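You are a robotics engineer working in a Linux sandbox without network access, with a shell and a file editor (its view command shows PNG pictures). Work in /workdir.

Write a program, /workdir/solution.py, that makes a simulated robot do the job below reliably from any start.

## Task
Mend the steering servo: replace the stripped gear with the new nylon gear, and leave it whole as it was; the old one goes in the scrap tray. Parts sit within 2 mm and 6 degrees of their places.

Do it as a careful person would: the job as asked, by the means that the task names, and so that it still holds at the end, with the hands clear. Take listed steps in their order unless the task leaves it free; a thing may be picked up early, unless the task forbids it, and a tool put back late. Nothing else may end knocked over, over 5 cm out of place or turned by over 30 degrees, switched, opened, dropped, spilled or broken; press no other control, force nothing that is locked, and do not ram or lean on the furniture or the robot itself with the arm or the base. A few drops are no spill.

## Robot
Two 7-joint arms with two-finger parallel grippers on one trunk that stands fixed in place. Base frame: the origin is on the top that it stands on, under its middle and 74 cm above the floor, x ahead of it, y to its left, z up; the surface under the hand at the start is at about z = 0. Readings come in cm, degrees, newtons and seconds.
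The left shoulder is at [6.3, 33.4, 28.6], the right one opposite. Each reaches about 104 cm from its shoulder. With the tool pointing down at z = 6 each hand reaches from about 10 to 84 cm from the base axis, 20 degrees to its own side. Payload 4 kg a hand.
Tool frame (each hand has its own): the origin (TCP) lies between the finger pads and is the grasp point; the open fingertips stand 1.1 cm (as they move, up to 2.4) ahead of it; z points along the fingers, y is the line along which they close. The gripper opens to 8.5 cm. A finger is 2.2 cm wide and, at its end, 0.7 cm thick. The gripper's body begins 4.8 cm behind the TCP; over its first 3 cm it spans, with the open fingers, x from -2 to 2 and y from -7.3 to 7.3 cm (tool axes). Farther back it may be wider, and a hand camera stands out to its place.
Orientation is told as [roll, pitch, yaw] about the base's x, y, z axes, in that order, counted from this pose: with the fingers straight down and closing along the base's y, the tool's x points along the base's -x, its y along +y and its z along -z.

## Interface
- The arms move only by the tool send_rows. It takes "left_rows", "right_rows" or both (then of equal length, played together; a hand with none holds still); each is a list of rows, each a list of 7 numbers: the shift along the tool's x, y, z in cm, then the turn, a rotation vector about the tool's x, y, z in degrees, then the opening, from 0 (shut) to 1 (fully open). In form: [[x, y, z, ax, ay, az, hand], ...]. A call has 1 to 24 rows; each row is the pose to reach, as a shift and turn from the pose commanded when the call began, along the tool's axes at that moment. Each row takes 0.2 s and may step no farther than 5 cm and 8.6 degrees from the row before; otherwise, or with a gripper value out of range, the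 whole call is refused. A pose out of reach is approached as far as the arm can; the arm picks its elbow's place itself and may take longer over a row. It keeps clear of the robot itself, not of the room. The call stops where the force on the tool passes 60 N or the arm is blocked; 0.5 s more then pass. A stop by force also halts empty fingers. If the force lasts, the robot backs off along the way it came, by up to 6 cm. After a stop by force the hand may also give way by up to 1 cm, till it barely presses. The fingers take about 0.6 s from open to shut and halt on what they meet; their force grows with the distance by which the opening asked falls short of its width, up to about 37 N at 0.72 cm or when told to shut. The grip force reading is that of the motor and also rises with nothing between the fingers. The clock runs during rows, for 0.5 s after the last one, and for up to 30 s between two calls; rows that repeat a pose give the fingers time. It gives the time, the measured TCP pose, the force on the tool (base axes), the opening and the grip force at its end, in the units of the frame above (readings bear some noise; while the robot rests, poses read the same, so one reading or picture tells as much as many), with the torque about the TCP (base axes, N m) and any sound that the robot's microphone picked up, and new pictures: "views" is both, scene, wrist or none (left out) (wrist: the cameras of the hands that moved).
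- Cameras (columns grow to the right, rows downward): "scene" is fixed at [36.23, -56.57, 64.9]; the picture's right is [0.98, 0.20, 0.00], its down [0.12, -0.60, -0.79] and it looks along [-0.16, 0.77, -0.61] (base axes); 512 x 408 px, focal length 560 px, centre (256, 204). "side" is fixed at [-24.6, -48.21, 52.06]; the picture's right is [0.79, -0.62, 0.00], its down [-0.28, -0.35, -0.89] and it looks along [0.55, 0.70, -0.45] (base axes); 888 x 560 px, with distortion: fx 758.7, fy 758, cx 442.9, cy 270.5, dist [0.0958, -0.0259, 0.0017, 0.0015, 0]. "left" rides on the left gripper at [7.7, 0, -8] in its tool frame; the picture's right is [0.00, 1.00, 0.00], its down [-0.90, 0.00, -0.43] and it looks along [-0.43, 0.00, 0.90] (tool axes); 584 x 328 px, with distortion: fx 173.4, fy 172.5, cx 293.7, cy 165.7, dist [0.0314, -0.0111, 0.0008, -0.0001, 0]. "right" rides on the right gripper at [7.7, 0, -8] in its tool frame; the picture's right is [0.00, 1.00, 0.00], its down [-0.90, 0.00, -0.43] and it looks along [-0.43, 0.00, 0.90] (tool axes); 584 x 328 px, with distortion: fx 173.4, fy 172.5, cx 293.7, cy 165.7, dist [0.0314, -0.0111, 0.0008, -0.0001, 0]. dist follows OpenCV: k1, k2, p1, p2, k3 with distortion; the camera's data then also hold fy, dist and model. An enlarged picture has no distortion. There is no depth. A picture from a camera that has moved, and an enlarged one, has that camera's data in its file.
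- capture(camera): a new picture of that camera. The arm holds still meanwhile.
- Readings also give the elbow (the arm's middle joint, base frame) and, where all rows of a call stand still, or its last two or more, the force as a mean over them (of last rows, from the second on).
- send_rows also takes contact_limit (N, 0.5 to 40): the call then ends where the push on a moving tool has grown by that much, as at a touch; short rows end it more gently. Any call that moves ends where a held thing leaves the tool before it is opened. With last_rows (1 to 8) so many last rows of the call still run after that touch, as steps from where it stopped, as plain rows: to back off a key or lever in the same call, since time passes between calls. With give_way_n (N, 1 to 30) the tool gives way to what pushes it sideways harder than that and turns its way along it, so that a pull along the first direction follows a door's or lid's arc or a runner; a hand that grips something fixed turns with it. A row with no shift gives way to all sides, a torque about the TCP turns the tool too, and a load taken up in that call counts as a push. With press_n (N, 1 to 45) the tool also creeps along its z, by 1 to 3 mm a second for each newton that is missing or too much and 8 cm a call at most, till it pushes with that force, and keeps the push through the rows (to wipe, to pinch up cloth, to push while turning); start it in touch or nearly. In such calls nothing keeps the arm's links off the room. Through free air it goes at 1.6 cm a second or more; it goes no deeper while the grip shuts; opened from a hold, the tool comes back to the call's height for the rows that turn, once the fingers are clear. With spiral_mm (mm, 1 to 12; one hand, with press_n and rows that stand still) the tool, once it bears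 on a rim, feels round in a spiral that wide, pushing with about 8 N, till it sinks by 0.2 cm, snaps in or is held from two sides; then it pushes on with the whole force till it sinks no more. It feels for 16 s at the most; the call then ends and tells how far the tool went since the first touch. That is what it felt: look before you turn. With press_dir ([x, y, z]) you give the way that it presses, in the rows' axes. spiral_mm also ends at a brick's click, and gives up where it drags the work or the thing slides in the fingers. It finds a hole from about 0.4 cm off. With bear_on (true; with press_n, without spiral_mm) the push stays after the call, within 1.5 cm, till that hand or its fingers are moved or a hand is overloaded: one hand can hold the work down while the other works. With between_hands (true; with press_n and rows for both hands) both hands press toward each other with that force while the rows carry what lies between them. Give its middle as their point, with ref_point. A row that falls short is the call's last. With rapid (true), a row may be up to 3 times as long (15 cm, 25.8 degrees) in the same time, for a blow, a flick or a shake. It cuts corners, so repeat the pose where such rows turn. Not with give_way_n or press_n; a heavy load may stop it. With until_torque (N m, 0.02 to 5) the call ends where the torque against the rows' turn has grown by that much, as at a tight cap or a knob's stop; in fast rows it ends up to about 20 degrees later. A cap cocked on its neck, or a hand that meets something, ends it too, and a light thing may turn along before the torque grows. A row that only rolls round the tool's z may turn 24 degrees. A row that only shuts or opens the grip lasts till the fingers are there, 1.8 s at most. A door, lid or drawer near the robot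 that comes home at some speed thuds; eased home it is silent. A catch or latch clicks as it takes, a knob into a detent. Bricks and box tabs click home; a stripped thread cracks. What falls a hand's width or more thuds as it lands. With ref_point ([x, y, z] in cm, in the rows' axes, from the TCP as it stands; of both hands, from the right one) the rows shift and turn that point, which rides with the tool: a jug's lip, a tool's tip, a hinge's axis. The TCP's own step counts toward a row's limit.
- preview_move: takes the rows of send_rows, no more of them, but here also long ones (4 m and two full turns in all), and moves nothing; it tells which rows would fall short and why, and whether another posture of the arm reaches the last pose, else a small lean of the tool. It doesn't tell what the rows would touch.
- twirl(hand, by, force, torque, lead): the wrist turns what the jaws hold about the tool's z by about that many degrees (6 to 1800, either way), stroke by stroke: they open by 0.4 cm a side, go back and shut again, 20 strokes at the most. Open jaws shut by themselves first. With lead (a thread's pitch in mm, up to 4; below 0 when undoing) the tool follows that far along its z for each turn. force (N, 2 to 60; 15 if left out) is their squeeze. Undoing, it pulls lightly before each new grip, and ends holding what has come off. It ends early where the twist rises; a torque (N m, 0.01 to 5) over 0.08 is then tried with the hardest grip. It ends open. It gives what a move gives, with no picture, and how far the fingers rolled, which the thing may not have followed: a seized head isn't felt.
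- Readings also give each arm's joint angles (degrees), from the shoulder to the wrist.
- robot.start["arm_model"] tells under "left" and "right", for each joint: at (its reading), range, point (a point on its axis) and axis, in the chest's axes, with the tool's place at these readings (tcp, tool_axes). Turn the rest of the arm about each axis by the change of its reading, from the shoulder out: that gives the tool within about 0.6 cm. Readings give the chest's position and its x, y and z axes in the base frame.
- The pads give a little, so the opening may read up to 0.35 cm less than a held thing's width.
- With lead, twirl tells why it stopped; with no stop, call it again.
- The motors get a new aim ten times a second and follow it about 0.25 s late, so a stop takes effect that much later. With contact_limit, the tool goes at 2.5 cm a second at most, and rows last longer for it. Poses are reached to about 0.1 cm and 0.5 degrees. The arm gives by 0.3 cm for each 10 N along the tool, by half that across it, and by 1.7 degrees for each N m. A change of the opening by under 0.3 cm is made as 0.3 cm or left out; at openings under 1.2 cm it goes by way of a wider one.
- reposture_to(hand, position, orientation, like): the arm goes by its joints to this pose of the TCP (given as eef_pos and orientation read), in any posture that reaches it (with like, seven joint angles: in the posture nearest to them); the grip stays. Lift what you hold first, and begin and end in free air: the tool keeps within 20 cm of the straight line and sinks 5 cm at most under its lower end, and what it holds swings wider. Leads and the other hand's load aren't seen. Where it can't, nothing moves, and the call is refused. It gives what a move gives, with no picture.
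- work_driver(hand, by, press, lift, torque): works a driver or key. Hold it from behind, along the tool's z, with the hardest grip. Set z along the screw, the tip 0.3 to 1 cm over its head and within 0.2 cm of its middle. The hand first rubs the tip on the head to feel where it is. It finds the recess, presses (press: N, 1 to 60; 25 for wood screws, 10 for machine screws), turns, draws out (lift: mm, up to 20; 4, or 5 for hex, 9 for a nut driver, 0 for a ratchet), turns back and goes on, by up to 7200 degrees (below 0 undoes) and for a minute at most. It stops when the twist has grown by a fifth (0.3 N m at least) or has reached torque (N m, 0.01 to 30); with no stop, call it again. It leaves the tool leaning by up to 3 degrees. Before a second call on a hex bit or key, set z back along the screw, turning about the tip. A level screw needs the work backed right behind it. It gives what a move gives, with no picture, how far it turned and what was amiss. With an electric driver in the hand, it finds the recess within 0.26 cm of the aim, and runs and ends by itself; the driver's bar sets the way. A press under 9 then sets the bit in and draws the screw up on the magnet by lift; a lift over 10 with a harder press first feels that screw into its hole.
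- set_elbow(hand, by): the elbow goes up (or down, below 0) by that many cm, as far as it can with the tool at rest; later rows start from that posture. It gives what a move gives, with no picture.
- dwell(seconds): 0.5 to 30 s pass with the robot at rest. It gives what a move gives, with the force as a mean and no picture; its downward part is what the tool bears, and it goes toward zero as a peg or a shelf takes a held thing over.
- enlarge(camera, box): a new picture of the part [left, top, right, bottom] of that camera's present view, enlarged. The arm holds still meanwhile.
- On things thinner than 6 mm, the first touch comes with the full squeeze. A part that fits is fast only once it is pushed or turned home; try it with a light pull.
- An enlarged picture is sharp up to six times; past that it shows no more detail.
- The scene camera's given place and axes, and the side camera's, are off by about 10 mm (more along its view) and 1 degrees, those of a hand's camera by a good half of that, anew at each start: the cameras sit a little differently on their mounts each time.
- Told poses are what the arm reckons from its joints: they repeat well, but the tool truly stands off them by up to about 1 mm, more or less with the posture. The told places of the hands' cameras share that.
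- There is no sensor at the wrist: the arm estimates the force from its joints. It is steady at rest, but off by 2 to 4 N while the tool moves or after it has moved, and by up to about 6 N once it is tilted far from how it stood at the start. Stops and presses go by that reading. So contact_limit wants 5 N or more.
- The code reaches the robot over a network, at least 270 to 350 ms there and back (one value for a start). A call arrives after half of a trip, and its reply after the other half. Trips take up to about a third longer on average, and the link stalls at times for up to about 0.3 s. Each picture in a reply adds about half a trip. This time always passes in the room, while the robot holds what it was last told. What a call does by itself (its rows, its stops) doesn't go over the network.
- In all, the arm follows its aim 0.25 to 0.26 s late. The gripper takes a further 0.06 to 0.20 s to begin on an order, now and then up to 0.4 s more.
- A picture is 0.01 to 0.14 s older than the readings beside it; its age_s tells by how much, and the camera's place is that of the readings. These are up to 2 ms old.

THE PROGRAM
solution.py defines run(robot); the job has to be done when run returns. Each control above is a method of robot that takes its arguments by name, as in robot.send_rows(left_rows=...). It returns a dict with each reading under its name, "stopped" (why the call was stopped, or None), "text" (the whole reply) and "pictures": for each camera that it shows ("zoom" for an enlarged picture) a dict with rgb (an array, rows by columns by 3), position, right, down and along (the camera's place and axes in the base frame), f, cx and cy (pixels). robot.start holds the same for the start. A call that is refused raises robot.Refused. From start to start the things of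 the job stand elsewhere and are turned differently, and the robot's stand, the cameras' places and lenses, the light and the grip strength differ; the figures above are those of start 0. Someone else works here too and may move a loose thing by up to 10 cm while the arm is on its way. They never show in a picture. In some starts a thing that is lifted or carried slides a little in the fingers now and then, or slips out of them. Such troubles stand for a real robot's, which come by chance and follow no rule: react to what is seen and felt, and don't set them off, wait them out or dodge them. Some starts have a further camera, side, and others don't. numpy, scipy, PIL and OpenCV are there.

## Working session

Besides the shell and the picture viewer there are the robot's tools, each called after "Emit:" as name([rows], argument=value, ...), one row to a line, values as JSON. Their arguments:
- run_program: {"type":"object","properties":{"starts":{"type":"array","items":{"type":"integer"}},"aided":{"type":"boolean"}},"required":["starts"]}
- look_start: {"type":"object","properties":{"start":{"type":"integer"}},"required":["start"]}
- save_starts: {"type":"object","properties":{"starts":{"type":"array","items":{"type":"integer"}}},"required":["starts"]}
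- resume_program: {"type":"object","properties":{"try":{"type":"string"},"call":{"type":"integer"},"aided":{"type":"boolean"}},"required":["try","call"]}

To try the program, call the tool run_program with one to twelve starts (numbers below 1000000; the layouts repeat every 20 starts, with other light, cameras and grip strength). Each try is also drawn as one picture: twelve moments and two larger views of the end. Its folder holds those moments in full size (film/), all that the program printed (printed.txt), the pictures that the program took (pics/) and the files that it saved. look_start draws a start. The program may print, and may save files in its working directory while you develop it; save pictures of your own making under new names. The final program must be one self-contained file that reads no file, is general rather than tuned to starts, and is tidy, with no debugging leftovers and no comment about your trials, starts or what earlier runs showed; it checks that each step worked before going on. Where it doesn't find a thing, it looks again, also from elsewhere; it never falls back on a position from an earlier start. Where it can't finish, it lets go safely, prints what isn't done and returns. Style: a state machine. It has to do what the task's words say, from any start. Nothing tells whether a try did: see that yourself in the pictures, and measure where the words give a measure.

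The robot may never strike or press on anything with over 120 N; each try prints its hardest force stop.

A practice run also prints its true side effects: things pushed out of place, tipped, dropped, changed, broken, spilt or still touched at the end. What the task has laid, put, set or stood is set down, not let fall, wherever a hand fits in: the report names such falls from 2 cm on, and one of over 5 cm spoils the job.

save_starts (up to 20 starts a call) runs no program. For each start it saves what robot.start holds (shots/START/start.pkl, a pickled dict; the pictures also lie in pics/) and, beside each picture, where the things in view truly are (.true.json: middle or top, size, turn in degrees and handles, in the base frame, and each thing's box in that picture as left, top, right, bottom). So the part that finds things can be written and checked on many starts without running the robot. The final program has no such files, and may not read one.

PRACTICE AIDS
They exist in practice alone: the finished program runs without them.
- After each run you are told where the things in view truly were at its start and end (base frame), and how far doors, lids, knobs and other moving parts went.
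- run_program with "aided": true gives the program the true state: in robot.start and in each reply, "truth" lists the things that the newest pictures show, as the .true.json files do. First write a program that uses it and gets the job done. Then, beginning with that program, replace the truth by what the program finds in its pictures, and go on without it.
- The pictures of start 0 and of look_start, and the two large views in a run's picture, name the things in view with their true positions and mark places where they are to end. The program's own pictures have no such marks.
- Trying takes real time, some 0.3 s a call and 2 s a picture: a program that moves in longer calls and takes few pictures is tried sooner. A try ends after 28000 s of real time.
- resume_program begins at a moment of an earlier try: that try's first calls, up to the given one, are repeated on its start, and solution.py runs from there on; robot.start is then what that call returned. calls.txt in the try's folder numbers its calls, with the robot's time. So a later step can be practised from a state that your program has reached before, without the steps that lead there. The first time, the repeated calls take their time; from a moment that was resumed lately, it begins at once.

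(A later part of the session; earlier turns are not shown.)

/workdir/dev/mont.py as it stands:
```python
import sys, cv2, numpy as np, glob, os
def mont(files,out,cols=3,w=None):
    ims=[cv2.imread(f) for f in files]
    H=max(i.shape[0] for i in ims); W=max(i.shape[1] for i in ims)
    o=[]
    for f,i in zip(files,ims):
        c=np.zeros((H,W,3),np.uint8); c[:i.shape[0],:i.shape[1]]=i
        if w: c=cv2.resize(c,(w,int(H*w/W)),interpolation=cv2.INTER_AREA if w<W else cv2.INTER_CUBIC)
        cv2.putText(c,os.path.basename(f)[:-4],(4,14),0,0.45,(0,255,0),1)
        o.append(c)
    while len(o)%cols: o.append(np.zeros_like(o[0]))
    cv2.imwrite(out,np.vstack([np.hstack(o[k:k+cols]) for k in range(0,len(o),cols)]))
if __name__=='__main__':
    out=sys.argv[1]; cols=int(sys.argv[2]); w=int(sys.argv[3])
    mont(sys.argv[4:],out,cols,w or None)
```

```bash
cd /workdir && cat src/60_machine.py; cat dev/debug.py; cat build.sh; cat dev/show.sh; cat dev/rp.py
```

```text
# ---------------------------------------------------------------------------
# The job
# ---------------------------------------------------------------------------

SURE_FIT = 0.42             # the share of a model's edges that must show in a picture
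LOOK_HEIGHT = 20.0
OVERVIEW_HEIGHT = 28.0
REST_HEIGHT = 45.0
SEATED = 0.2                # a part that stops less than this short of its seat is in it
SNAP_FORCES = (26, 32, 38)
HEAVY = 5.5                 # more load than this is no loose part
MOST_SETBACKS = 25
MOST_STATES = 320


class State(Enum):
    SURVEY = auto()         # find the board, and move the other hand out of the way
    CHOOSE = auto()         # decide what comes next
    SEARCH = auto()         # find a thing whose place is not known
    CALIBRATE = auto()      # learn how the camera sits on the working hand
    PLAN = auto()           # choose the grasp and the place to go
    SWAP = auto()           # let the other hand take over the work
    APPROACH = auto()       # go over the part and measure it
    GRASP = auto()          # take it and draw it free
    CARRY = auto()          # bring it over its place and measure that
    ALIGN = auto()          # hold it just over its place and measure it again
    LAY = auto()            # lower it till it lies on the board or in the tray
    INSERT = auto()         # or lower it onto its pin till it is seated
    SNAP = auto()           # press the cover till it snaps home
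    STRAIGHTEN = auto()     # turn the tray back, if it has crept round
    RELEASE = auto()        # let go, and see that it is where it should be
    INSPECT = auto()        # look over the finished work
    RECOVER = auto()        # get clear after a setback
    ABANDON = auto()        # set down what is in the hand
    WITHDRAW = auto()       # take the hand away
    REPORT = auto()
    DONE = auto()


AFTER_SETBACK = {State.SURVEY: State.WITHDRAW, State.RECOVER: State.CHOOSE,
                 State.ABANDON: State.WITHDRAW, State.WITHDRAW: State.REPORT}


class Stuck(Exception):
    """The job cannot go on."""


class Repair:
    def __init__(self, robot):
        self.robot = robot
        self.bench = Bench()
        self.hand, self.other = Hand(robot, "right"), Hand(robot, "left")
        self.part = self.host = self.way = None     # what goes where (no host: the board), and how
        self.handled = set()
        self.swaps = 0                              # since a part was last moved

    def run(self):
        state, setbacks, count = State.SURVEY, 0, 0
        while state is not State.DONE:
            count += 1
            try:
                if state is State.CHOOSE and (setbacks > MOST_SETBACKS or count > MOST_STATES):
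                    raise Stuck("too many attempts")
                state = getattr(self, state.name.lower())()
            except (Setback, self.robot.Refused) as setback:
                print(f"{state.name}: {setback}")
                setbacks += 1
                state = AFTER_SETBACK.get(state, State.RECOVER)
            except Stuck as reason:
                print(f"{state.name}: {reason}")
                state = State.ABANDON

    # -- the states

    def survey(self):
        pictures = self.robot.start["pictures"]
        views = [View(pictures[name]) for name in ("right", "left", "scene", "side") if name in pictures]
        self.bench.board = next(filter(None, map(find_board, views)), None)
        for azimuth in (50, 30, 70):
            if not self.bench.board:
                point = at_height(self.hand.shoulder + 42 * heading(azimuth), REST_HEIGHT)
                self.hand.travel(Pose.of(point, azimuth - 120), REST_HEIGHT)
                self.bench.board = find_board(self.hand.look())
        if not self.bench.board:
            raise Stuck("the repair board is nowhere to be seen")
        self.rest(self.other)
        return State.CHOOSE

    def choose(self):
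        if self.bench.servo.pose and not self.hand.calibrated:
            return State.CALIBRATE
        if self.bench.lost():
            return State.SEARCH
        if not self.holding():
            self.part, self.host = self.bench.next_step()
        return State.PLAN if self.part else State.INSPECT

    def search(self):
        bench, thing = self.bench, self.bench.lost()[0]
        if thing.last_seen is not None and self.find_at(thing, thing.last_seen):
            return State.CHOOSE
        model = bench.appearance(thing)
        stations = (4, -3, None), (14, -6, 70), (-10, -4, -70), (18, -8, -70), (0, -8, 70), (-18, -6, 0)
        for x, y, twist in stations:
            self.stand(bench.board.out((x, y, 0)), OVERVIEW_HEIGHT, twist)
            view = self.hand.look()
            bench.board = find_board(view) or bench.board
            places = spots(view, bench.board, model, BOARD_TOP + 0.6 * model.height)
            for _, point in sorted(places, key=lambda place: -bench.promise(thing, *place))[:3]:
                if self.find_at(thing, point):
                    return State.CHOOSE
        raise Stuck(f"the {thing.name} is nowhere to be seen")

    def calibrate(self):
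        hand, servo = self.hand, self.bench.servo
        model, sightings, misfit = self.bench.appearance(servo), [], 0.0
        first = np.copysign(110, hand.twist(hand.aim))
        for count, twist in enumerate(np.linspace(first, -first, 5)):
            self.stand(servo.pose.pos, TRAVEL_HEIGHT + 6 * (count % 2), twist)
            view = hand.look(servo.middle, model.radius + 2)
            guesses = [servo.pose.spun(spin) for spin in (0, -3, 3)]
            fit = locate(model, view, guesses, 2.0, (1.0, 1.5))
            if fit.share > SURE_FIT:
                sightings.append((Match(model.detail, fit.pose, view, 0.05, 0.015), fit.pose))
                hand.mount, pose, misfit = solve_mount(sightings)
                servo.put(pose)
        if len(sightings) < 4 or misfit > 0.15:
            hand.mount = Pose()
            servo.lose()
            raise Setback(f"the views of the {hand.side} camera do not agree")
        hand.calibrated = True
        return State.CHOOSE

    def plan(self):
        bench, held = self.bench, self.holding()
        hosts = [self.host]
        if held and self.part is bench.output:
            hosts.append(bench.peg)
        if held or self.swaps or self.host is bench.peg:
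            hosts.append(None)
        for host in dict.fromkeys(hosts):
            hands = [self.hand] if host is self.host else [self.hand, self.other]
            self.way = bench.plan(self.hand, self.part, host, hands)
            if self.way:
                self.host = host
                return State.CARRY if held else State.APPROACH
        if held or self.swaps > 2:
            raise Stuck(f"there is no way to move the {self.part.name}")
        return State.SWAP

    def swap(self):
        self.rest(self.hand)
        self.hand, self.other = self.other, self.hand
        self.hand.barred = []
        self.swaps += 1
        return State.CHOOSE

    def approach(self):
        hand, part = self.hand, self.part
        planned = part.pose
        self.go(self.grasp_pose(), TRAVEL_HEIGHT)
        hand.jaws(part.handling.width + JAW_PLAY)
        self.measure_with_host(part)
        if not differ(part.pose, planned) and self.grasp_pose().pos[2] < TRAVEL_HEIGHT - 7:
            hand.move(self.grasp_pose().shifted(4 * UP))
            self.measure(part)
        return State.CHOOSE if differ(part.pose, planned) else State.GRASP

    def grasp(self):
        hand, part = self.hand, self.part
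        goal, width = self.grasp_pose(), part.handling.width
        hand.move(goal.shifted(2.5 * UP), 1.0)
        if hand.sink(2.5, 0.3) and hand.pose.pos[2] > goal.pos[2] + 0.15:
            raise Setback(f"the fingers met something on their way to the {part.name}")
        hand.jaws(width - 1.0)
        self.handled.add(part)
        if abs(hand.opening - width) > 0.25:
            part.lose()
            raise Setback(f"the fingers did not close on the {part.name}")
        if part is self.bench.tray:
            return State.STRAIGHTEN
        pose, host = part.pose, part.host
        part.put(pose, hand)
        if host and part.handling.snaps and not self.comes_free():
            part.put(pose, host)
            raise Setback(f"the {part.name} does not come free")
        hand.rise(goal.pos[2] + part.handling.entry + 0.4, 0.25)
        hand.rise(TRAVEL_HEIGHT, 1.5)
        return State.CARRY

    def carry(self):
        hand, planned = self.hand, self.berth_pose()
        self.keep_hold()
        self.go(self.set_pose() @ Pose((self.part.model.radius - 1.2, 0, 0)), TRAVEL_HEIGHT)
        self.keep_hold()
        if self.host:
            self.measure(self.host)
        else:
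            self.see_room(planned)
        self.measure(self.part)
        moved = differ(self.berth_pose(), planned, 1.5, 8.0)
        slid = differ(self.part.place.inverse(), self.way.grasp, 0.5, 5.0)
        return State.CHOOSE if moved or slid else State.ALIGN

    def align(self):
        hand, part, bench = self.hand, self.part, self.bench
        entries = {bench.servo: part.handling.entry, bench.peg: PEG_ENTRY}
        hover = (entries.get(self.host, 2.4) + 0.6 - self.way.lift) * UP
        planned = self.set_pose()
        hand.move(planned.shifted(hover), 1.5)
        self.keep_hold()
        self.measure(part)
        if differ(self.set_pose(), planned):
            raise Setback(f"the {part.name} slid in the fingers")
        hand.move(self.set_pose().shifted(hover), 0.3)
        hand.sounds = ""
        return State.INSERT if self.host in entries else State.LAY

    def lay(self):
        hand = self.hand
        rocks = bool(self.host) and self.host.pose.tilt > 3
        touched = hand.sink(self.gap() - 0.4, 0.2) or rocks or hand.sink(2.4, 0.12)
        self.keep_hold()
        if not touched or self.gap() > 0.8:
            raise Setback(f"the {self.part.name} did not come to rest in its place")
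        return State.RELEASE

    def insert(self):
        hand, part = self.hand, self.part
        snaps = part.handling.snaps and self.host is self.bench.servo
        hand.sink(self.gap() + (0.0 if self.way.lift else 0.6), 0.12)
        self.keep_hold()
        if self.gap() > SEATED:
            hand.press(8)
            if self.gap() > SEATED:
                hand.press(10, spiral_mm=3)
            hand.ease_off()
            self.keep_hold()
        if self.gap() > SEATED and "snap" not in hand.sounds:
            raise Setback(f"the {part.name} stopped {self.gap():.1f} cm short of its seat")
        return State.SNAP if snaps else State.RELEASE

    def snap(self):
        for force in SNAP_FORCES:
            if "snap" not in self.hand.sounds:
                self.hand.press(force)
        self.hand.ease_off()
        if "snap" not in self.hand.sounds and self.comes_free():
            raise Setback(f"the {self.part.name} did not snap home")
        return State.RELEASE

    def straighten(self):
        hand, tray = self.hand, self.bench.tray
        goal = hand.aim.swung(self.bench.tray_turn() * tray.pose.axis, tray.pose.pos)
        hand.rise(hand.aim.pos[2] + tray.handling.entry, 0.2)
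        hand.move(goal.shifted(tray.handling.entry * UP), 0.2)
        hand.move(goal.shifted(0.2 * UP), 0.2)
        return State.RELEASE

    def release(self):
        hand, part = self.hand, self.part
        part.put(self.berth_pose(), self.host)
        hand.jaws(part.handling.width + JAW_PLAY)
        hand.rise(hand.aim.pos[2] + 2.5, 0.6)
        hand.rise(TRAVEL_HEIGHT)
        self.measure_with_host(part)
        if self.host and part.host is not self.host:
            raise Setback(f"the {part.name} is not where it should be")
        self.swaps = 0
        return State.CHOOSE

    def inspect(self):
        bench = self.bench
        self.hand.jaws(FULL_OPENING)
        for things in ((bench.tray, bench.stripped), (bench.servo, bench.cover, bench.horn)):
            self.stand(things[0].pose.pos, TRAVEL_HEIGHT + 2)
            for thing in things:
                self.measure(thing)
        return State.CHOOSE if bench.next_step()[0] else State.WITHDRAW

    def recover(self):
        hand = self.hand
        if not self.holding():
            hand.jaws(max(hand.asked, hand.opening + JAW_PLAY * (hand.opening > hand.asked + 0.3)))
        hand.aim = hand.pose
        hand.rise(TRAVEL_HEIGHT, 0.5)
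        return State.CHOOSE

    def abandon(self):
        hand = self.hand
        if self.holding():
            self.host, self.way = None, self.bench.plan(hand, self.part, None, [hand])
            if self.way:
                self.go(self.set_pose(), TRAVEL_HEIGHT)
        return State.WITHDRAW

    def withdraw(self):
        hand = self.hand
        if self.holding():
            hand.sink(hand.aim.pos[2], 0.2)
            self.part.lose()
            hand.jaws(hand.opening + JAW_PLAY)
        hand.rise(OVERVIEW_HEIGHT, 2.0)
        return State.REPORT

    def report(self):
        undone = [f"the {part.name} is not in the {host.name}" for part, host in self.bench.ends()
                  if part.host is not host]
        print("Not done: " + "; ".join(undone) if undone else "The servo is mended.")
        return State.DONE

    # -- moving

    def grasp_pose(self):
        return self.part.pose @ self.way.grasp

    def berth_pose(self):
        if not self.host:
            return self.way.berth
        pose = self.host.pose @ self.way.berth
        return Pose.of(pose.pos, pose.yaw)

    def set_pose(self):
        return self.berth_pose().shifted(self.way.lift * UP) @ self.part.place.inverse()

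    def gap(self):
        """How far the part in the hand is above its place."""
        return self.hand.pose.pos[2] - self.set_pose().pos[2]

    def go(self, pose, height):
        """Brings the hand over the pose, to that height."""
        goal = Pose(at_height(pose.pos, height), pose.rot)
        try:
            self.hand.travel(goal, max(self.hand.aim.pos[2], height))
        except Setback:
            self.hand.barred.append(pose)
            raise

    def stand(self, point, height, twist=None):
        """Brings the hand over the point, or as near as it can get, for a look."""
        hand, options = self.hand, []
        twist = hand.twist(hand.aim) if twist is None else twist
        points = hand_points(FULL_OPENING)
        for offset in (vec(0, 0, 0), *(7 * heading(np.arange(0, 360, 60)))):
            place = at_height(point + offset, height)
            for roll in (twist, *range(-120, 121, 30)):
                pose = Pose.of(place, bearing(place - hand.shoulder) + roll - 180)
                cost = hand.strain(pose) + self.bench.crowding(pose.out(points), [self.part])
                options.append((cost + norm(offset) / 4 + abs(roll - twist) / 60, pose))
        for cost, pose in sorted(options, key=lambda option: option[0]):
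            if cost < HOPELESS and hand.reaches(pose, hand.aim.pos[2]):
                self.go(pose, height)
                return True
        return False

    def rest(self, hand):
        """Lifts the hand and swings it away from the board, clear of the wall."""
        board, options = self.bench.board, []
        hand.rise(REST_HEIGHT)
        twist, points = np.clip(hand.twist(hand.aim), -120, 120), hand_points(FULL_OPENING)
        for azimuth in range(-75, 76, 15):
            place = at_height(hand.shoulder + 25 * heading(azimuth), REST_HEIGHT)
            pose = Pose.of(place, azimuth + twist - 180)
            room = [self.bench.room(step.out(points)) for step in hand.route(hand.aim, pose, 5.0, 20.0)]
            if min(room) > min(room[0], 4.0) - 1.0 and room[-1] > 3.0:
                options.append((Block(BOARD_HALF, 0, 100).distance(board.into(place)), pose))
        for _, pose in sorted(options, key=lambda option: -option[0]):
            if hand.reaches(pose, REST_HEIGHT):
                return hand.move(pose)

    def holding(self):
        """Whether the part is in the hand; one that has left it is lost."""
        part = self.part
        if part and part.host is self.hand and self.hand.opening < part.handling.width - 0.4:
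            part.lose()
        return bool(part) and part.host is self.hand

    def keep_hold(self):
        if not self.holding():
            raise Setback(f"the {self.part.name} left the fingers")

    def comes_free(self):
        """Pulls at the part; one that is fast to the servo is lowered again."""
        hand, start = self.hand, self.hand.aim
        hand.sounds = ""
        hand.rise(start.pos[2] + 1.25, 0.25)
        if "pop" in hand.sounds or hand.load < HEAVY:
            return True
        hand.move(start, 0.25)
        return False

    # -- looking

    def fit(self, thing, view, guesses, radius):
        """Fits the thing to the view and notes its place; says whether it was there."""
        bench, held = self.bench, thing.host is self.hand
        model = bench.appearance(thing)
        cover = bench.solids(guesses[0].pos, [thing, *(bench.seated() if thing is bench.servo else ())])
        flat = thing in (bench.servo, bench.peg) and self.hand.calibrated
        fit = locate(model, view, guesses, radius, FLAT if flat else FREE, cover)
        if thing is bench.tray and fit.pose:
            guess = bench.propped(view, fit.pose.out(model.height * UP), fit.pose.yaw)
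            propped = locate(model, view, [guess], 0.6, FLAT, cover)
            fit = propped if propped.share > 0.7 * fit.share else fit
        pose = fit.pose
        if fit.share < SURE_FIT or bench.mistaken(thing, view, pose):
            return False
        if held:
            thing.put(pose, self.hand)
            return True
        level = bench.level(thing, pose) if thing in bench.parts else None
        if level is not None:
            upright = Pose.of(pose.pos, pose.yaw)
            middle = thing.handling.grip * UP
            upright = upright.shifted(pose.out(middle) - upright.out(middle))
            upright = view.slid(upright, pose.out(middle), level)
            pose = refine(model.detail, view, upright, FLAT, FINE_STAGES, cover).pose
        bench.settle(thing, pose)
        if thing.host is bench.servo and thing not in self.handled and model.round:
            thing.home = Pose.of(thing.handling.seat, thing.place.yaw)
            bench.nylon.home = bench.stripped.home
        return True

    def measure(self, thing):
        """Looks closely at a thing, where it is believed to be."""
        pose, middle = thing.pose, thing.middle
        view = self.hand.look(middle, thing.model.radius + 1.0)
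        if thing is not self.bench.tray and self.fit(thing, view, [pose], 0.6):
            return
        if thing.host is self.hand:
            axes, grip = self.hand.pose.rot, pose.out(thing.handling.grip * UP)
            guesses = [pose.swung(axes @ vec(roll, pitch, 0), grip)
                       for roll in range(-24, 25, 8) for pitch in range(-40, 41, 8)]
            if not self.fit(thing, view, guesses, 1.5) and self.host in (self.bench.servo, self.bench.peg):
                self.host = None
                raise Setback(f"the {thing.name} cannot be made out in the fingers")
        elif not self.fit(thing, view, self.bench.lying(thing, view, middle), 2.0):
            thing.lose()
            raise Setback(f"the {thing.name} is not where it was")

    def measure_with_host(self, part):
        """Measures a part, after what it sits in; the peg cannot be seen under its gear."""
        if part.host and part.host is not self.bench.peg:
            self.measure(part.host)
        self.measure(part)

    def find_at(self, thing, point):
        if not self.stand(point, LOOK_HEIGHT):
            return False
        view = self.hand.look(point, thing.model.radius + 3.0)
        return self.fit(thing, view, self.bench.lying(thing, view, point), 2.5)

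    def see_room(self, berth):
        """Makes sure that nothing has come to lie where the part is to be set down."""
        bench, step = self.bench, 0.2
        view = self.hand.look(berth.pos, self.part.model.radius + 2.0)
        view.cover = [*view.cover, *bench.solids(berth.pos)]
        half = self.part.model.corners[:, :2].max(0) + 0.5
        points = berth.out(grid(*(np.arange(-h, h, step) for h in half), 0.0))
        shown = view.clear(points.reshape(-1, 3)).reshape(points.shape[:2])
        if (~bluish(view.colours(points)))[shown].sum() * step ** 2 > 1.5:
            bench.spoilt_spots.append(berth.pos)
            raise Setback("the spot on the board is not free")


def differ(pose, other, distance=0.4, angle=4.0):
    return norm(pose.pos - other.pos) > distance or pose.angle_to(other) > angle


def run(robot):
    Repair(robot).run()


# ---- development hooks (not part of the final program)
import time as _time, pickle as _pickle
np.set_printoptions(precision=2, suppress=True, linewidth=200)
_N = [0]; _J = [None]; _WATCH = ('scrap tray', 'repair board', 'steering servo')
def _p(pose): return 'None' if pose is None else '%s yaw %.1f tilt %.1f' % (pose.pos, pose.yaw, pose.tilt)
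def _draw(model, pose, view, cover, text):
    im = view.rgb.copy()
    if pose is not None:
        p, d, idx = model.detail.seen(pose, view, cover); m = Match(model.detail, pose, view, 0.04, 0.015, cover)
        ok = set(m.index[np.abs(m.errors(pose)) < 1.2]) if len(m.index) else set()
        if len(p):
            px, n = view.normals(pose.out(p), d @ pose.rot.T)
            for q, nn, i in zip(px, n, idx):
                t = vec(nn[1], -nn[0]) * 1.2
                cv2.line(im, tuple(((q - t) * 16).astype(int)), tuple(((q + t) * 16).astype(int)), (0, 255, 0) if i in ok else (255, 0, 255), 1, cv2.LINE_AA, 4)
    cv2.putText(im, text, (4, 320), 0, 0.5, (255, 255, 0), 1)
    return im
_locate = locate
def locate(model, view, guesses, radius, slack, cover=()):
    t = _time.process_time(); fit = _locate(model, view, guesses, radius, slack, cover); share, pose = fit.share, fit.pose; _N[0] += 1
    print('      L%03d n=%d share %.2f %s (%.1fs)' % (_N[0], len(guesses), share, _p(pose), _time.process_time() - t))
    cv2.imwrite('L%03d.jpg' % _N[0], _draw(model, pose, view, cover, '%.2f' % share)[..., ::-1])
    pl = lambda p: (p.pos, p.rot)
    bl = lambda c: [(pl(f), [(b.round, b.half, b.centre) for b in bs]) for f, bs in c]
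    b = _J[0].bench
    _pickle.dump(dict(rgb=cv2.imencode('.png', view.rgb)[1], f=view.f, centre=view.centre, pose=pl(view.pose), told=pl(view.told), vcover=bl(view.cover), guesses=[pl(g) for g in guesses], radius=radius, slack=slack, cover=bl(cover), share=share, result=pose and pl(pose),
                      name=next((t.name for t in b.things if t.model is model), 'servo'), seated=[p.name for p in b.seated()], held=_J[0].part.name if _J[0].part and _J[0].part.host is _J[0].hand else None), open('L%03d.pkl' % _N[0], 'wb'))
    return fit
_solve = solve_mount
def solve_mount(s):
    r = _solve(s); print('      mount', r[0].pos, turn_vector(r[0].rot), _p(r[1]), 'misfit %.3f' % r[2]); return r
_send = Hand.send
def _dsend(self, poses, **o):
    r = _send(self, poses, **o); t = self.reading['text']
    extra = [l for l in t.split('\n') if not l.startswith(('t:', 'left_', 'right_', 'chest')) and 'joints allow' not in l and 'stops so far' not in l]
    F = self.read('contact_force')
    if extra or o or norm(F) > 5 or not r:
        print('      send', o or '', 'at', self.pose.pos, 'err', self.pose.pos - poses[-1].pos, 'F', F, 'w', self.opening, extra or '')
    return r
Hand.send = _dsend
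_reaches = Hand.reaches
def _dreach(self, goal, h):
    n = len(self.barred); r = _reaches(self, goal, h)
    if len(self.barred) > n: print('      unreachable', _p(goal))
    return r
Hand.reaches = _dreach
def _wrap_state(name):
    f = getattr(Repair, name)
    def g(self):
        _J[0] = self; t = _time.process_time()
        if name != 'choose': print('%6.1f %s %s %s -> %s' % (self.hand.reading['t'], name.upper(), self.hand.side, self.bench.lost()[0].name if name == 'search' else self.part and self.part.name, self.host and self.host.name))
        if 'truth' in self.robot.start and name not in ('choose', 'plan'):
            print('      TRUE', *['%s %s %s %s;' % (x['name'].split()[-2], x['centre'], x['yaw'], x['tilt']) for x in self.robot.capture(camera='scene')['truth'] if 'centre' in x and x['name'] in _WATCH])
        r = f(self)
        if name == 'survey': print('      board', _p(self.bench.board), 'rest', _p(self.other.pose))
        if name == 'plan' and self.way: print('      grasp', _p(self.grasp_pose()), 'berth', _p(self.berth_pose()), 'goal', _p(self.berth_pose() @ self.way.grasp), 'lift', self.way.lift, '(%.1fs)' % (_time.process_time() - t))
        return r
    setattr(Repair, name, g)
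for _s in State:
    if _s is not State.DONE: _wrap_state(_s.name.lower())
_fit = Repair.fit
def _dfit(self, thing, view, guesses, radius):
    r = _fit(self, thing, view, guesses, radius)
    if r and thing.host: print('         %s in %s: %s' % (thing.name, getattr(thing.host, 'name', 'hand'), _p(thing.place)), thing.place.lean if thing.host is self.hand else '')
    return r
Repair.fit = _dfit
_LOG = open('log.txt', 'w'); _stdprint = print
def print(*a):
    _stdprint(*a, file=_LOG, flush=True)
    if not str(a[0]).startswith(' ') and not str(a[0])[0].isdigit(): _stdprint(*a)
#!/bin/bash
cd /workdir
if [ "$1" = final ]; then cat src/*.py > solution.py; else cat src/*.py dev/debug.py > solution.py; fi
python -c "import ast;ast.parse(open('/workdir/solution.py').read())" && wc -l solution.py
#!/bin/bash
# show.sh RUN [from] [to]: compact log
f=/workdir/runs/$1/log.txt; [ -f $f ] || f=/workdir/runs/$1/printed.txt
sed -e 's/"stopped in row \([0-9]*\) (\(.*\) hand): the force on the tool changed.*got"/touch r\1/' -e "s/{'contact_limit': \(.*\)} at/cl\1 at/" -e 's/ ([0-9.]*s)$//' -e 's/^   */ /' $f | awk -v a=${2:-0} -v b=${3:-99999} '{ if ($2 ~ /^[A-Z]+$/ && $1+0==$1) t=$1; if (t>=a && t<=b) print }' | cut -c1-220
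import glob,pickle,json,sys,time
exec(''.join(open(f).read() for f in sorted(glob.glob('/workdir/src/*.py'))))
np.set_printoptions(precision=2,suppress=True,linewidth=200)
def P(t): return Pose(*t) if t is not None else None
def _p(pose): return 'None' if pose is None else '%s yaw %.1f tilt %.1f' % (pose.pos, pose.yaw, pose.tilt)
def BL(c):
    out=[]
    for f,bs in c:
        L=[]
        for r,h,ce in bs:
            b=Block(1.0,0,1); b.round,b.half,b.centre=r,h,ce; L.append(b)
        out.append((P(f),L))
    return out
B=Bench()
def load(fn):
    d=pickle.load(open(fn,'rb'))
    told=P(d['told'])
    v=View(dict(rgb=cv2.imdecode(d['rgb'],1),position=told.pos,right=told.rot[:,0],down=told.rot[:,1],along=told.rot[:,2],f=d['f'],cx=d['centre'][0]+.5,cy=d['centre'][1]+.5),cover=BL(d['vcover']))
    v.pose=P(d['pose'])
    for p in B.parts:
        p.host,p.place=(B.servo,p.home) if p.name in d['seated'] else (None,None)
    th=next(t for t in B.things if t.name==d['name'])
    d.update(view=v,thing=th,model=B.appearance(th),guesses=[P(g) for g in d['guesses']],cover=BL(d['cover']),result=P(d['result']))
    return d
def draw(model, pose, view, cover, text, k=1):
    im = cv2.resize(view.rgb,None,fx=k,fy=k,interpolation=cv2.INTER_CUBIC)
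    if pose is not None:
        p, d, idx = model.detail.seen(pose, view, cover); m = Match(model.detail, pose, view, 0.04, 0.015, cover)
        ok = set(m.index[np.abs(m.errors(pose)) < 1.2]) if len(m.index) else set()
        if len(p):
            px, n = view.normals(pose.out(p), d @ pose.rot.T); px=(px+.5)*k-.5
            for q, nn, i in zip(px, n, idx):
                t = vec(nn[1], -nn[0]) * 1.2*k
                cv2.line(im, tuple(((q - t) * 16).astype(int)), tuple(((q + t) * 16).astype(int)), (0, 255, 0) if i in ok else (255, 0, 255), 1, cv2.LINE_AA, 4)
    cv2.putText(im, text, (4, im.shape[0]-7), 0, 0.5, (255, 255, 0), 1)
    return im
if __name__=='__main__':
    for fn in sys.argv[1:]:
        d=load(fn); t=time.time(); f=locate(d['model'],d['view'],d['guesses'],d['radius'],d['slack'],d['cover'])
        dd = 9 if f.pose is None or d['result'] is None else norm(f.pose.pos-d['result'].pos)
        if len(sys.argv)<12 or dd>0.05 or abs(f.share-d['share'])>0.06: print(fn[-22:],d['name'],'n',len(d['guesses']),'was %.2f'%d['share'],_p(d['result']),'| now %.2f'%f.share,_p(f.pose),'%.1fs'%(time.time()-t))
```

```bash
cd /workdir && ls runs | tail -30; cat runs/023_start105/log.txt | head -150
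```

```text
017_start107
017_start109
017_start110
017_start111
017_start113
017_start117
018_start106
019_start100
019_start109
019_start113
019_start117
020_start109
020_start113
020_start118
021_start109
021_start113
021_start118
022_start113
023_start100
023_start101
023_start102
023_start105
023_start108
023_start109
023_start112
023_start113
023_start114
023_start115
023_start116
023_start118
   0.0 SURVEY right None -> None
      board [28.63  8.66 -0.  ] yaw -136.7 tilt 0.0 rest [12.12 57.48 44.99] yaw 135.0 tilt 0.1
   5.0 SEARCH right servo -> None
      L001 n=60 share 0.82 [31.83  7.35  0.96] yaw -141.9 tilt 0.8 (0.4s)
  23.8 CALIBRATE right None -> None
      L002 n=3 share 0.86 [32.26  7.37  0.95] yaw -142.0 tilt 0.7 (0.2s)
      mount [-0.    0.06 -0.12] [-0.27  0.5   0.24] [32.42  7.54  1.1 ] yaw -142.0 tilt 0.0 misfit 0.000
      L003 n=3 share 0.86 [32.1   7.38  1.13] yaw -141.9 tilt 0.2 (0.2s)
      mount [ 0.13 -0.24 -0.26] [-0.22  0.53  0.24] [32.11  7.75  1.1 ] yaw -141.9 tilt 0.0 misfit 0.001
      L004 n=3 share 0.67 [32.08  7.69  1.07] yaw -142.3 tilt 0.3 (0.2s)
      mount [ 0.11 -0.25 -0.28] [-0.22  0.56  0.16] [32.09  7.74  1.1 ] yaw -142.0 tilt 0.0 misfit 0.009
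      L005 n=3 share 0.70 [32.12  7.72  0.99] yaw -142.0 tilt 0.7 (0.2s)
      mount [ 0.13 -0.31 -0.31] [-0.42  0.46  0.2 ] [32.09  7.73  1.1 ] yaw -142.0 tilt 0.0 misfit 0.011
      L006 n=3 share 0.80 [32.14  7.8   1.03] yaw -142.2 tilt 0.7 (0.2s)
      mount [ 0.1  -0.34 -0.32] [-0.48  0.55  0.26] [32.09  7.74  1.1 ] yaw -142.0 tilt 0.0 misfit 0.024
  50.5 SEARCH right scrap tray -> None
      L007 n=30 share 0.91 [22.84 -4.23  1.12] yaw 114.7 tilt 1.2 (0.2s)
      L008 n=1 share 0.89 [22.81 -4.22  1.1 ] yaw 114.7 tilt 0.0 (0.1s)
  60.2 SEARCH right peg -> None
      L009 n=1 share 0.82 [18.86  4.28  1.1 ] yaw -4.2 tilt 0.0 (0.1s)
  69.7 SEARCH right nylon gear -> None
      L010 n=32 share 0.84 [24.65 12.06  1.18] yaw -0.5 tilt 0.3 (0.4s)
  78.3 PLAN right servo horn -> None
      grasp [30.75  6.69 10.59] yaw 128.0 tilt 0.0 berth [30.17 18.62  1.1 ] yaw -142.0 tilt 0.0 goal [30.17 18.62  3.8 ] yaw 128.0 tilt 0.0 lift 0.0 (1.4s)
  78.3 APPROACH right servo horn -> None
      L011 n=1 share 0.75 [32.11  7.77  1.1 ] yaw -142.1 tilt 0.0 (0.1s)
      L012 n=1 share 0.92 [30.77  6.72  7.92] yaw -142.0 tilt 0.2 (0.2s)
         servo horn in servo: [ 1.69 -0.01  6.79] yaw -0.0 tilt 0.0 
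  86.6 GRASP right servo horn -> None
      send {'contact_limit': 6.0} at [30.83  6.78 10.58] err [ 0.05  0.03 -0.01] F [ 0.5 -0.7  1.6] w 3.65 
  97.1 CARRY right servo horn -> None
      L013 n=1 share 0.89 [30.18 18.66 11.35] yaw -142.1 tilt 0.3 (0.2s)
         servo horn in hand: [-0.1   0.07 -2.63] yaw 90.0 tilt 0.2 [-0.18  0.11  0.  ]
  99.2 ALIGN right servo horn -> None
      L014 n=1 share 0.90 [30.1  18.68  4.12] yaw -142.0 tilt 0.2 (0.2s)
         servo horn in hand: [-0.02  0.06 -2.65] yaw 90.0 tilt 0.3 [-0.18  0.21  0.  ]
 104.6 LAY right servo horn -> None
      send {'contact_limit': 6.0} at [30.2  18.67  4.1 ] err [ 0.   -0.01 -0.03] F [-0.7  0.6  3.4] w 2.6 
      send {'contact_limit': 6.0} at [30.23 18.73  3.74] err [0.03 0.05 2.01] F [-1.9 -0.3  4.2] w 2.6 ["stopped in row 9 (right hand): the force on the tool changed by as much as was asked; the commanded pose now lies on the row's line, as far along as the tool got"]
 111.1 RELEASE right servo horn -> None
      L015 n=1 share 0.92 [30.16 18.69  1.1 ] yaw -142.1 tilt 0.3 (0.1s)
 116.3 PLAN right gear cover -> None
      grasp [32.27  7.89  7.98] yaw -142.1 tilt 0.0 berth [42.89 18.32  1.1 ] yaw -142.1 tilt 0.0 goal [42.89 18.32  3.9 ] yaw -142.1 tilt 0.0 lift 0.0 (0.6s)
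 116.3 APPROACH right gear cover -> None
      L016 n=1 share 0.72 [32.08  7.75  1.1 ] yaw -142.1 tilt 0.0 (0.1s)
      L017 n=1 share 0.82 [32.21  7.87  5.18] yaw -142.1 tilt 1.3 (0.1s)
         gear cover in servo: [-0.19  0.    4.08] yaw 0.0 tilt 0.0 
 123.1 GRASP right gear cover -> None
      send {'contact_limit': 6.0} at [32.24  7.89  7.92] err [-0.01  0.03 -0.05] F [1.2 0.  0.5] w 4.65 
      send  at [32.22  7.9   9.24] err [-0.03  0.04  0.02] F [ 1.7  0.  -0.7] w 3.52 ['heard: pop']
 137.8 CARRY right gear cover -> None
      L018 n=1 share 0.88 [40.47 16.42 11.24] yaw -141.8 tilt 0.6 (0.1s)
         gear cover in hand: [ 0.01  0.04 -2.77] yaw 0.2 tilt 0.6 [ 0.2  -0.55  0.  ]
 140.9 ALIGN right gear cover -> None
      L019 n=1 share 0.88 [42.92 18.3   4.08] yaw -142.3 tilt 0.3 (0.1s)
         gear cover in hand: [ 0.    0.08 -2.78] yaw 0.1 tilt 1.0 [ 0.68 -0.77  0.  ]
 146.3 LAY right gear cover -> None
      send {'contact_limit': 6.0} at [42.81 18.33  4.29] err [-0.03 -0.   -0.01] F [ 0.6 -1.1  1.7] w 3.52 
      send {'contact_limit': 6.0} at [42.81 18.37  3.88] err [-0.03  0.04  1.98] F [-0.5 -0.2  2.9] w 3.52 ["stopped in row 9 (right hand): the force on the tool changed by as much as was asked; the commanded pose now lies on the row's line, as far along as the tool got"]
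 152.4 RELEASE right gear cover -> None
      L020 n=1 share 0.93 [42.86 18.35  1.14] yaw -142.3 tilt 0.2 (0.1s)
 157.5 PLAN right output gear -> peg
      grasp [30.42  6.46  8.57] yaw -142.1 tilt 0.0 berth [18.86  4.28  1.6 ] yaw -122.1 tilt 0.0 goal [18.65  3.94  4.67] yaw -122.1 tilt 0.0 lift 0.0 (1.1s)
 157.5 APPROACH right output gear -> peg
      L021 n=1 share 0.65 [32.06  7.72  1.1 ] yaw -142.0 tilt 0.0 (0.1s)
      L022 n=1 share 0.87 [30.71  6.71  5.54] yaw -138.3 tilt 0.3 (0.2s)
         output gear in servo: [ 1.71 -0.04  4.4 ] yaw 3.6 tilt 0.0 
 163.4 GRASP right output gear -> peg
      send {'contact_limit': 6.0} at [30.42  6.42  8.53] err [ 0.03 -0.02 -0.02] F [-1.4  0.7 -0.5] w 3.4 
 175.0 CARRY right output gear -> peg
      L023 n=1 share 0.86 [18.87  4.26  1.1 ] yaw 5.7 tilt 0.0 (0.1s)
      L024 n=1 share 0.80 [18.94  4.32 10.95] yaw -122.2 tilt 0.5 (0.2s)
         output gear in hand: [-0.4   0.02 -3.02] yaw -0.2 tilt 0.7 [ 0.69  0.08 -0.  ]
 177.1 ALIGN right output gear -> peg
      L025 n=1 share 0.79 [18.89  4.21  3.12] yaw -121.8 tilt 0.4 (0.2s)
         output gear in hand: [-0.38  0.01 -2.98] yaw -0.2 tilt 0.7 [ 0.66  0.05 -0.  ]
 182.8 INSERT right output gear -> peg
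      send {'contact_limit': 6.0} at [18.73  3.92  4.63] err [0.03 0.   0.61] F [ 1.  -1.4  1.7] w 2.25 ["stopped in row 17 (right hand): the force on the tool changed by as much as was asked; the commanded pose now lies on the row's line, as far along as the tool got"]
 187.0 RELEASE right output gear -> peg
      L026 n=1 share 0.88 [18.9   4.26  1.75] yaw -122.3 tilt 0.3 (0.2s)
         output gear in peg: [ 0.01 -0.04  0.5 ] yaw -122.4 tilt 0.0 
 192.0 PLAN right stripped gear -> scrap tray
      grasp [31.75  7.48  8.11] yaw -142.0 tilt 0.0 berth [22.81 -4.22  1.9 ] yaw -162.0 tilt 0.0 goal [22.43 -4.35  4.51] yaw -162.0 tilt 0.0 lift 0.0 (1.1s)
 192.0 APPROACH right stripped gear -> scrap tray
      L027 n=1 share 0.55 [32.03  7.71  1.1 ] yaw -142.1 tilt 0.0 (0.1s)
      L028 n=1 share 0.66 [32.07  7.7   5.48] yaw -128.2 tilt 0.3 (0.2s)
         stripped gear in servo: [-0.04  0.03  4.4 ] yaw 13.9 tilt 0.0 
 196.8 PLAN right stripped gear -> scrap tray
      grasp [31.76  7.47  8.11] yaw -142.1 tilt 0.0 berth [22.81 -4.22  1.9 ] yaw -148.2 tilt 0.0 goal [22.43 -4.35  4.51] yaw -162.1 tilt 0.0 lift 0.0 (1.2s)
 196.8 APPROACH right stripped gear -> scrap tray
      L029 n=1 share 0.62 [32.07  7.67  1.1 ] yaw -141.8 tilt 0.0 (0.1s)
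      L030 n=1 share 0.65 [32.06  7.7   5.47] yaw -128.2 tilt 0.4 (0.2s)
         stripped gear in servo: [-0.04 -0.03  4.4 ] yaw 13.5 tilt 0.0 
 202.9 GRASP right stripped gear -> scrap tray
      send {'contact_limit': 6.0} at [31.74  7.5   8.1 ] err [-0.02  0.02  0.  ] F [1.7 0.4 1. ] w 3.45 
 214.9 CARRY right stripped gear -> scrap tray
      L031 n=30 share 0.93 [22.85 -4.23  1.1 ] yaw 114.8 tilt 0.5 (0.3s)
      L032 n=1 share 0.93 [22.84 -4.23  1.1 ] yaw 114.7 tilt 0.0 (0.1s)
      L033 n=1 share 0.66 [22.84 -4.15 11.33] yaw -148.2 tilt 0.5 (0.2s)
         stripped gear in hand: [-0.43  0.05 -2.63] yaw 13.7 tilt 0.7 [-0.67  0.04  0.  ]
 217.3 ALIGN right stripped gear -> scrap tray
      L034 n=1 share 0.70 [22.75 -4.24  4.92] yaw -148.2 tilt 0.4 (0.2s)
         stripped gear in hand: [-0.4   0.05 -2.64] yaw 13.7 tilt 0.6 [-0.6  -0.19  0.  ]
 223.2 LAY right stripped gear -> scrap tray
      send {'contact_limit': 6.0} at [22.43 -4.26  5.  ] err [-0.02  0.03  0.06] F [-0.3 -1.4 -0.8] w 2.27 
      send {'contact_limit': 6.0} at [22.46 -4.2   4.09] err [0.01 0.09 1.55] F [ 0.3 -0.2  0.4] w 2.27 ["stopped in row 10 (right hand): the force on the tool changed by as much as was asked; the commanded pose now lies on the row's line, as far along as the tool got"]
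 229.5 RELEASE right stripped gear -> scrap tray
      L035 n=30 share 0.92 [22.69 -4.13  0.52] yaw 114.6 tilt 0.7 (0.3s)
      L036 n=1 share 0.92 [22.85 -4.23  1.1 ] yaw 114.7 tilt 0.0 (0.1s)
      L037 n=1 share 0.69 [22.87 -4.19  1.51] yaw -148.2 tilt 0.3 (0.2s)
         stripped gear in scrap tray: [ 0.03 -0.04  0.41] yaw 97.1 tilt 0.3 
 234.6 PLAN right nylon gear -> servo
      grasp [24.25 11.97  3.71] yaw -164.1 tilt 0.0 berth [32.07  7.67  5.5 ] yaw 21.7 tilt 0.0 goal [31.75  7.43  8.11] yaw -141.8 tilt 0.0 lift 0.0 (1.2s)
 234.6 APPROACH right nylon gear -> servo
      L038 n=1 share 0.86 [24.66 12.07  1.14] yaw -0.6 tilt 0.3 (0.2s)
      L039 n=1 share 0.87 [24.68 12.07  1.08] yaw -0.6 tilt 0.2 (0.3s)
 242.9 GRASP right nylon gear -> servo
      send {'contact_limit': 6.0} at [24.33 11.95  3.73] err [-0.01 -0.01  0.01] F [1.8 0.6 1.6] w 3.45 
 254.4 CARRY right nylon gear -> servo
      L040 n=1 share 0.64 [32.06  7.67  1.1 ] yaw -141.6 tilt 0.0 (0.1s)
      L041 n=1 share 0.36 [31.95  7.66 11.43] yaw 16.0 tilt 2.4 (0.2s)
      L042 n=77 share 0.77 [32.13  7.55 11.51] yaw 21.7 tilt 9.7 (0.5s)
         nylon gear in hand: [-0.31  0.14 -2.47] yaw 164.0 tilt 9.7 [ 9.72 -0.03  0.  ]
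 256.1 PLAN right nylon gear -> servo
      grasp [31.8   7.47 13.98] yaw -142.2 tilt 0.1 berth [32.06  7.67  5.5 ] yaw 21.9 tilt 0.0 goal [31.99  7.27  7.96] yaw -142.0 tilt 9.7 lift 0.9 (0.2s)
 256.1 CARRY right nylon gear -> servo
      L043 n=1 share 0.64 [32.08  7.68  1.1 ] yaw -142.3 tilt 0.0 (0.1s)
      L044 n=1 share 0.79 [32.19  7.73 11.58] yaw 21.9 tilt 0.2 (0.2s)
         nylon gear in hand: [-0.33  0.15 -2.49] yaw 164.0 tilt 9.7 [ 9.71 -0.14  0.  ]
 260.1 ALIGN right nylon gear -> servo
      L045 n=1 share 0.80 [32.04  7.65  7.75] yaw 21.3 tilt 0.3 (0.2s)
         nylon gear in hand: [-0.33  0.14 -2.49] yaw 163.8 tilt 9.6 [ 9.61 -0.1   0.  ]
 265.1 INSERT right nylon gear -> servo
      send {'contact_limit': 6.0} at [32.02  7.29  8.95] err [0.05 0.04 0.04] F [0.5 1.7 0.4] w 2.33 
 268.5 RELEASE right nylon gear -> servo
      L046 n=1 share 0.51 [32.07  7.74  1.1 ] yaw -142.1 tilt 0.0 (0.1s)
      L047 n=1 share 0.85 [32.1   7.73  5.5 ] yaw 21.2 tilt 0.3 (0.2s)
         nylon gear in servo: [-0.02  0.02  4.4 ] yaw 163.2 tilt 0.0 
 273.4 PLAN right output gear -> servo
      grasp [18.64  3.9   4.67] yaw -126.0 tilt 0.0 berth [30.73  6.69  5.5 ] yaw -138.4 tilt 0.0 goal [30.41  6.45  8.57] yaw -142.1 tilt 0.0 lift 0.0 (1.2s)
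 273.4 APPROACH right output gear -> servo
      L048 n=1 share 0.88 [18.92  4.27  1.75] yaw -122.3 tilt 0.3 (0.2s)
         output gear in peg: [ 0.02 -0.03  0.5 ] yaw -122.4 tilt 0.0 
      L049 n=1 share 0.89 [18.92  4.26  1.71] yaw -122.3 tilt 0.2 (0.2s)
         output gear in peg: [ 0.01 -0.04  0.5 ] yaw -122.4 tilt 0.0 
 282.3 GRASP right output gear -> servo
      send {'contact_limit': 6.0} at [18.62  3.89  4.64] err [-0.03  0.01 -0.04] F [ 0.2 -0.5  2.7] w 3.45 
 293.5 CARRY right output gear -> servo
      L050 n=1 share 0.56 [32.1   7.72  1.1 ] yaw -141.9 tilt 0.0 (0.1s)
      L051 n=1 share 0.77 [30.8   6.73 11.06] yaw -138.6 tilt 0.1 (0.2s)
```

```bash
cd /workdir && dev/show.sh 023_start105 310 900 | grep -v "^ send.*cl6" | head -90; echo ------; dev/show.sh 023_start113 0 90; grep -n "scrap\|L0.. n=30" runs/023_start113/log.txt | head -40
```

```text
 310.6 PLAN right gear cover -> servo
 grasp [42.84 18.35  3.9 ] yaw -142.3 tilt 0.0 berth [32.21  7.84  5.18] yaw -141.7 tilt 0.0 goal [32.21  7.84  7.98] yaw -141.7 tilt 0.0 lift 0.0
 310.6 APPROACH right gear cover -> servo
 L055 n=1 share 0.93 [42.85 18.38  1.15] yaw -142.3 tilt 0.3
 L056 n=1 share 0.91 [42.83 18.39  1.12] yaw -142.4 tilt 0.4
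 318.8 GRASP right gear cover -> servo
 331.5 CARRY right gear cover -> servo
 send  at [36.51 12.83 14.1 ] err [6.72 6.87 0.08] F [0.6 2.1 0.9] w 2.52 ['heard: thud', 'stopped in row 4 (right hand): the held thing left the tool; the commanded pose is now the measured one']
CARRY: the right hand did not get where it was sent
 333.1 RECOVER right gear cover -> servo
 333.1 SEARCH right gear cover -> servo
 L057 n=480 share 0.57 [32.83  8.2   2.17] yaw -141.8 tilt 1.9
 336.3 PLAN right gear cover -> servo
 336.3 SWAP right gear cover -> servo
 send  at [36.45 12.84 44.48] err [-0.07 -0.02 -0.52] F [0.  0.7 0.4] w 2.52 ['right hand out of reach, approached as far as the arm can: row 9 (row 9: joint 6 at its end (1 is at the shoulder); short by 0.6 cm and 0.0 d
 377.2 PLAN left gear cover -> servo
 377.2 SWAP left gear cover -> servo
 345.7 PLAN right gear cover -> servo
 345.7 SWAP right gear cover -> servo
 389.0 PLAN left gear cover -> servo
PLAN: there is no way to move the gear cover
 389.0 ABANDON left gear cover -> servo
 389.0 WITHDRAW left gear cover -> servo
 389.0 REPORT left gear cover -> servo
Not done: the gear cover is not in the servo; the servo horn is not in the servo
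------
 0.0 SURVEY right None -> None
 board [24.81 -4.67 -0.  ] yaw -79.4 tilt 0.0 rest [18.41 55.13 45.01] yaw 120.0 tilt 0.1
 0.0 SEARCH right servo -> None
 L001 n=60 share 0.86 [26.73  8.8   1.76] yaw -85.9 tilt 0.6
 18.5 CALIBRATE right None -> None
 L002 n=3 share 0.89 [26.78  8.68  1.81] yaw -85.9 tilt 0.7
 mount [ 0.   -0.29  0.6 ] [ 0.23 -0.52 -0.25] [26.69  8.48  1.1 ] yaw -86.0 tilt 0.0 misfit 0.001
 L003 n=3 share 0.77 [26.74  8.47  1.18] yaw -85.8 tilt 0.2
 mount [-0.03 -0.26  0.62] [ 0.32 -0.58 -0.27] [26.69  8.43  1.1 ] yaw -85.8 tilt 0.0 misfit 0.004
 L004 n=3 share 0.73 [26.72  8.36  1.07] yaw -86.6 tilt 0.5
 mount [-0.01 -0.31  0.59] [ 0.21 -0.71 -0.29] [26.66  8.41  1.1 ] yaw -86.0 tilt 0.0 misfit 0.010
 L005 n=3 share 0.73 [26.64  8.52  1.  ] yaw -86.0 tilt 0.6
 mount [-0.04 -0.33  0.56] [ 0.16 -0.57 -0.35] [26.67  8.43  1.1 ] yaw -85.9 tilt 0.0 misfit 0.025
 L006 n=3 share 0.80 [26.62  8.51  1.02] yaw -86.2 tilt 0.5
 mount [-0.04 -0.31  0.53] [ 0.24 -0.55 -0.39] [26.68  8.44  1.1 ] yaw -85.9 tilt 0.0 misfit 0.030
 43.8 SEARCH right scrap tray -> None
 L007 n=30 share 0.58 [ 16.31 -15.96   1.3 ] yaw 154.0 tilt 1.2
 L008 n=1 share 0.50 [ 16.76 -15.2    0.81] yaw 153.2 tilt 8.7
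 53.9 SEARCH right peg -> None
 L009 n=1 share 0.79 [ 24.22 -13.34   1.1 ] yaw -6.7 tilt 0.0
 62.8 SEARCH right nylon gear -> None
 L010 n=64 share 0.86 [15.6  -6.02  0.01] yaw -0.8 tilt 0.3
 71.5 PLAN right servo horn -> None
 grasp [26.8   6.75 10.59] yaw 134.1 tilt 0.0 berth [16.77  9.92  1.1 ] yaw -65.9 tilt 0.0 goal [16.77  9.92  3.8 ] yaw 154.1 tilt 0.0 lift 0.0
 71.5 APPROACH right servo horn -> None
 L011 n=1 share 0.82 [26.7   8.44  1.1 ] yaw -85.9 tilt 0.0
 L012 n=1 share 0.91 [26.86  6.72  7.95] yaw -85.8 tilt 0.6
 servo horn in servo: [1.69 0.01 6.79] yaw 0.0 tilt 0.0 
 80.1 GRASP right servo horn -> None
 send cl6.0 at [26.81  6.71 10.59] err [-0.02 -0.05  0.01] F [-1.  -0.3 -0.9] w 3.65 
16:  43.8 SEARCH right scrap tray -> None
17:      L007 n=30 share 0.58 [ 16.31 -15.96   1.3 ] yaw 154.0 tilt 1.2 (0.2s)
84: 191.1 PLAN right stripped gear -> scrap tray
86: 191.1 APPROACH right stripped gear -> scrap tray
90: 196.4 PLAN right stripped gear -> scrap tray
92: 196.4 APPROACH right stripped gear -> scrap tray
96: 200.6 GRASP right stripped gear -> scrap tray
98: 212.7 CARRY right stripped gear -> scrap tray
99:      L031 n=30 share 0.80 [ 16.28 -17.13   0.71] yaw 91.3 tilt 9.3 (0.2s)
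103: 216.8 PLAN right stripped gear -> scrap tray
105: 216.8 CARRY right stripped gear -> scrap tray
106:      L034 n=30 share 0.64 [ 16.1  -16.66   1.05] yaw 91.2 tilt 7.9 (0.2s)
110: 221.8 ALIGN right stripped gear -> scrap tray
113: 227.3 LAY right stripped gear -> scrap tray
115: 230.9 RELEASE right stripped gear -> scrap tray
116:      L038 n=30 share 0.66 [ 16.32 -16.69   1.09] yaw 91.6 tilt 9.0 (0.2s)
121: 235.8 RECOVER right stripped gear -> scrap tray
122: 238.9 SEARCH right stripped gear -> scrap tray
125:         stripped gear in scrap tray: [-0.24  1.57  0.17] yaw -161.8 tilt 26.8 
216:      L072 n=30 share 0.66 [ 15.66 -16.98   1.03] yaw 96.3 tilt 11.3 (0.1s)
219:         stripped gear in scrap tray: [-0.03  1.33  0.63] yaw -162.2 tilt 30.0 
```

```bash
cd /workdir && cat dev/traytest.py; wc -l /tmp/trayfiles.txt; python dev/mont.py /tmp/m.png 2 584 runs/023_start113/L007.jpg runs/023_start113/L008.jpg runs/023_start113/L031.jpg runs/023_start113/L034.jpg; ls runs/023_start113 | grep -v "^L0"
```

```text
import sys,re; sys.argv=sys.argv[:1]
exec(open('/workdir/dev/rp.py').read().split("if __name__")[0])
def board(fn):
    s=int(re.search(r'start(\d+)',fn).group(1))%20
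    for f in glob.glob(f'/workdir/shots/{s}/pics/*.true.json'):
        for x in json.load(open(f))['things']:
            if x['name']=='repair board': return Pose.of((*x['centre'][:2],0),x['yaw'])
for fn in open('/tmp/trayfiles.txt').read().split():
    if not ('017_' in fn or '021_' in fn or '013_start0' in fn or '013_start17' in fn): continue
    d=load(fn); B.board=board(fn); t=time.time(); v=d['view']
    pt=d['guesses'][0].out(1.3*UP)
    f=locate(d['model'],v,B.lying(B.tray,v,pt),2.0,FREE,d['cover'])
    g=B.propped(v,f.pose.out(2.6*UP),f.pose.yaw); f2=locate(d['model'],v,[g],0.6,FLAT,d['cover'])
    print(fn[-21:-4],'%.2f'%f.share,_p(f.pose),'| %.2f'%f2.share,_p(f2.pose),'%.1fs'%(time.time()-t))
124 /tmp/trayfiles.txt
calls.txt
film
film.png
log.txt
pics
printed.txt
solution.py
```

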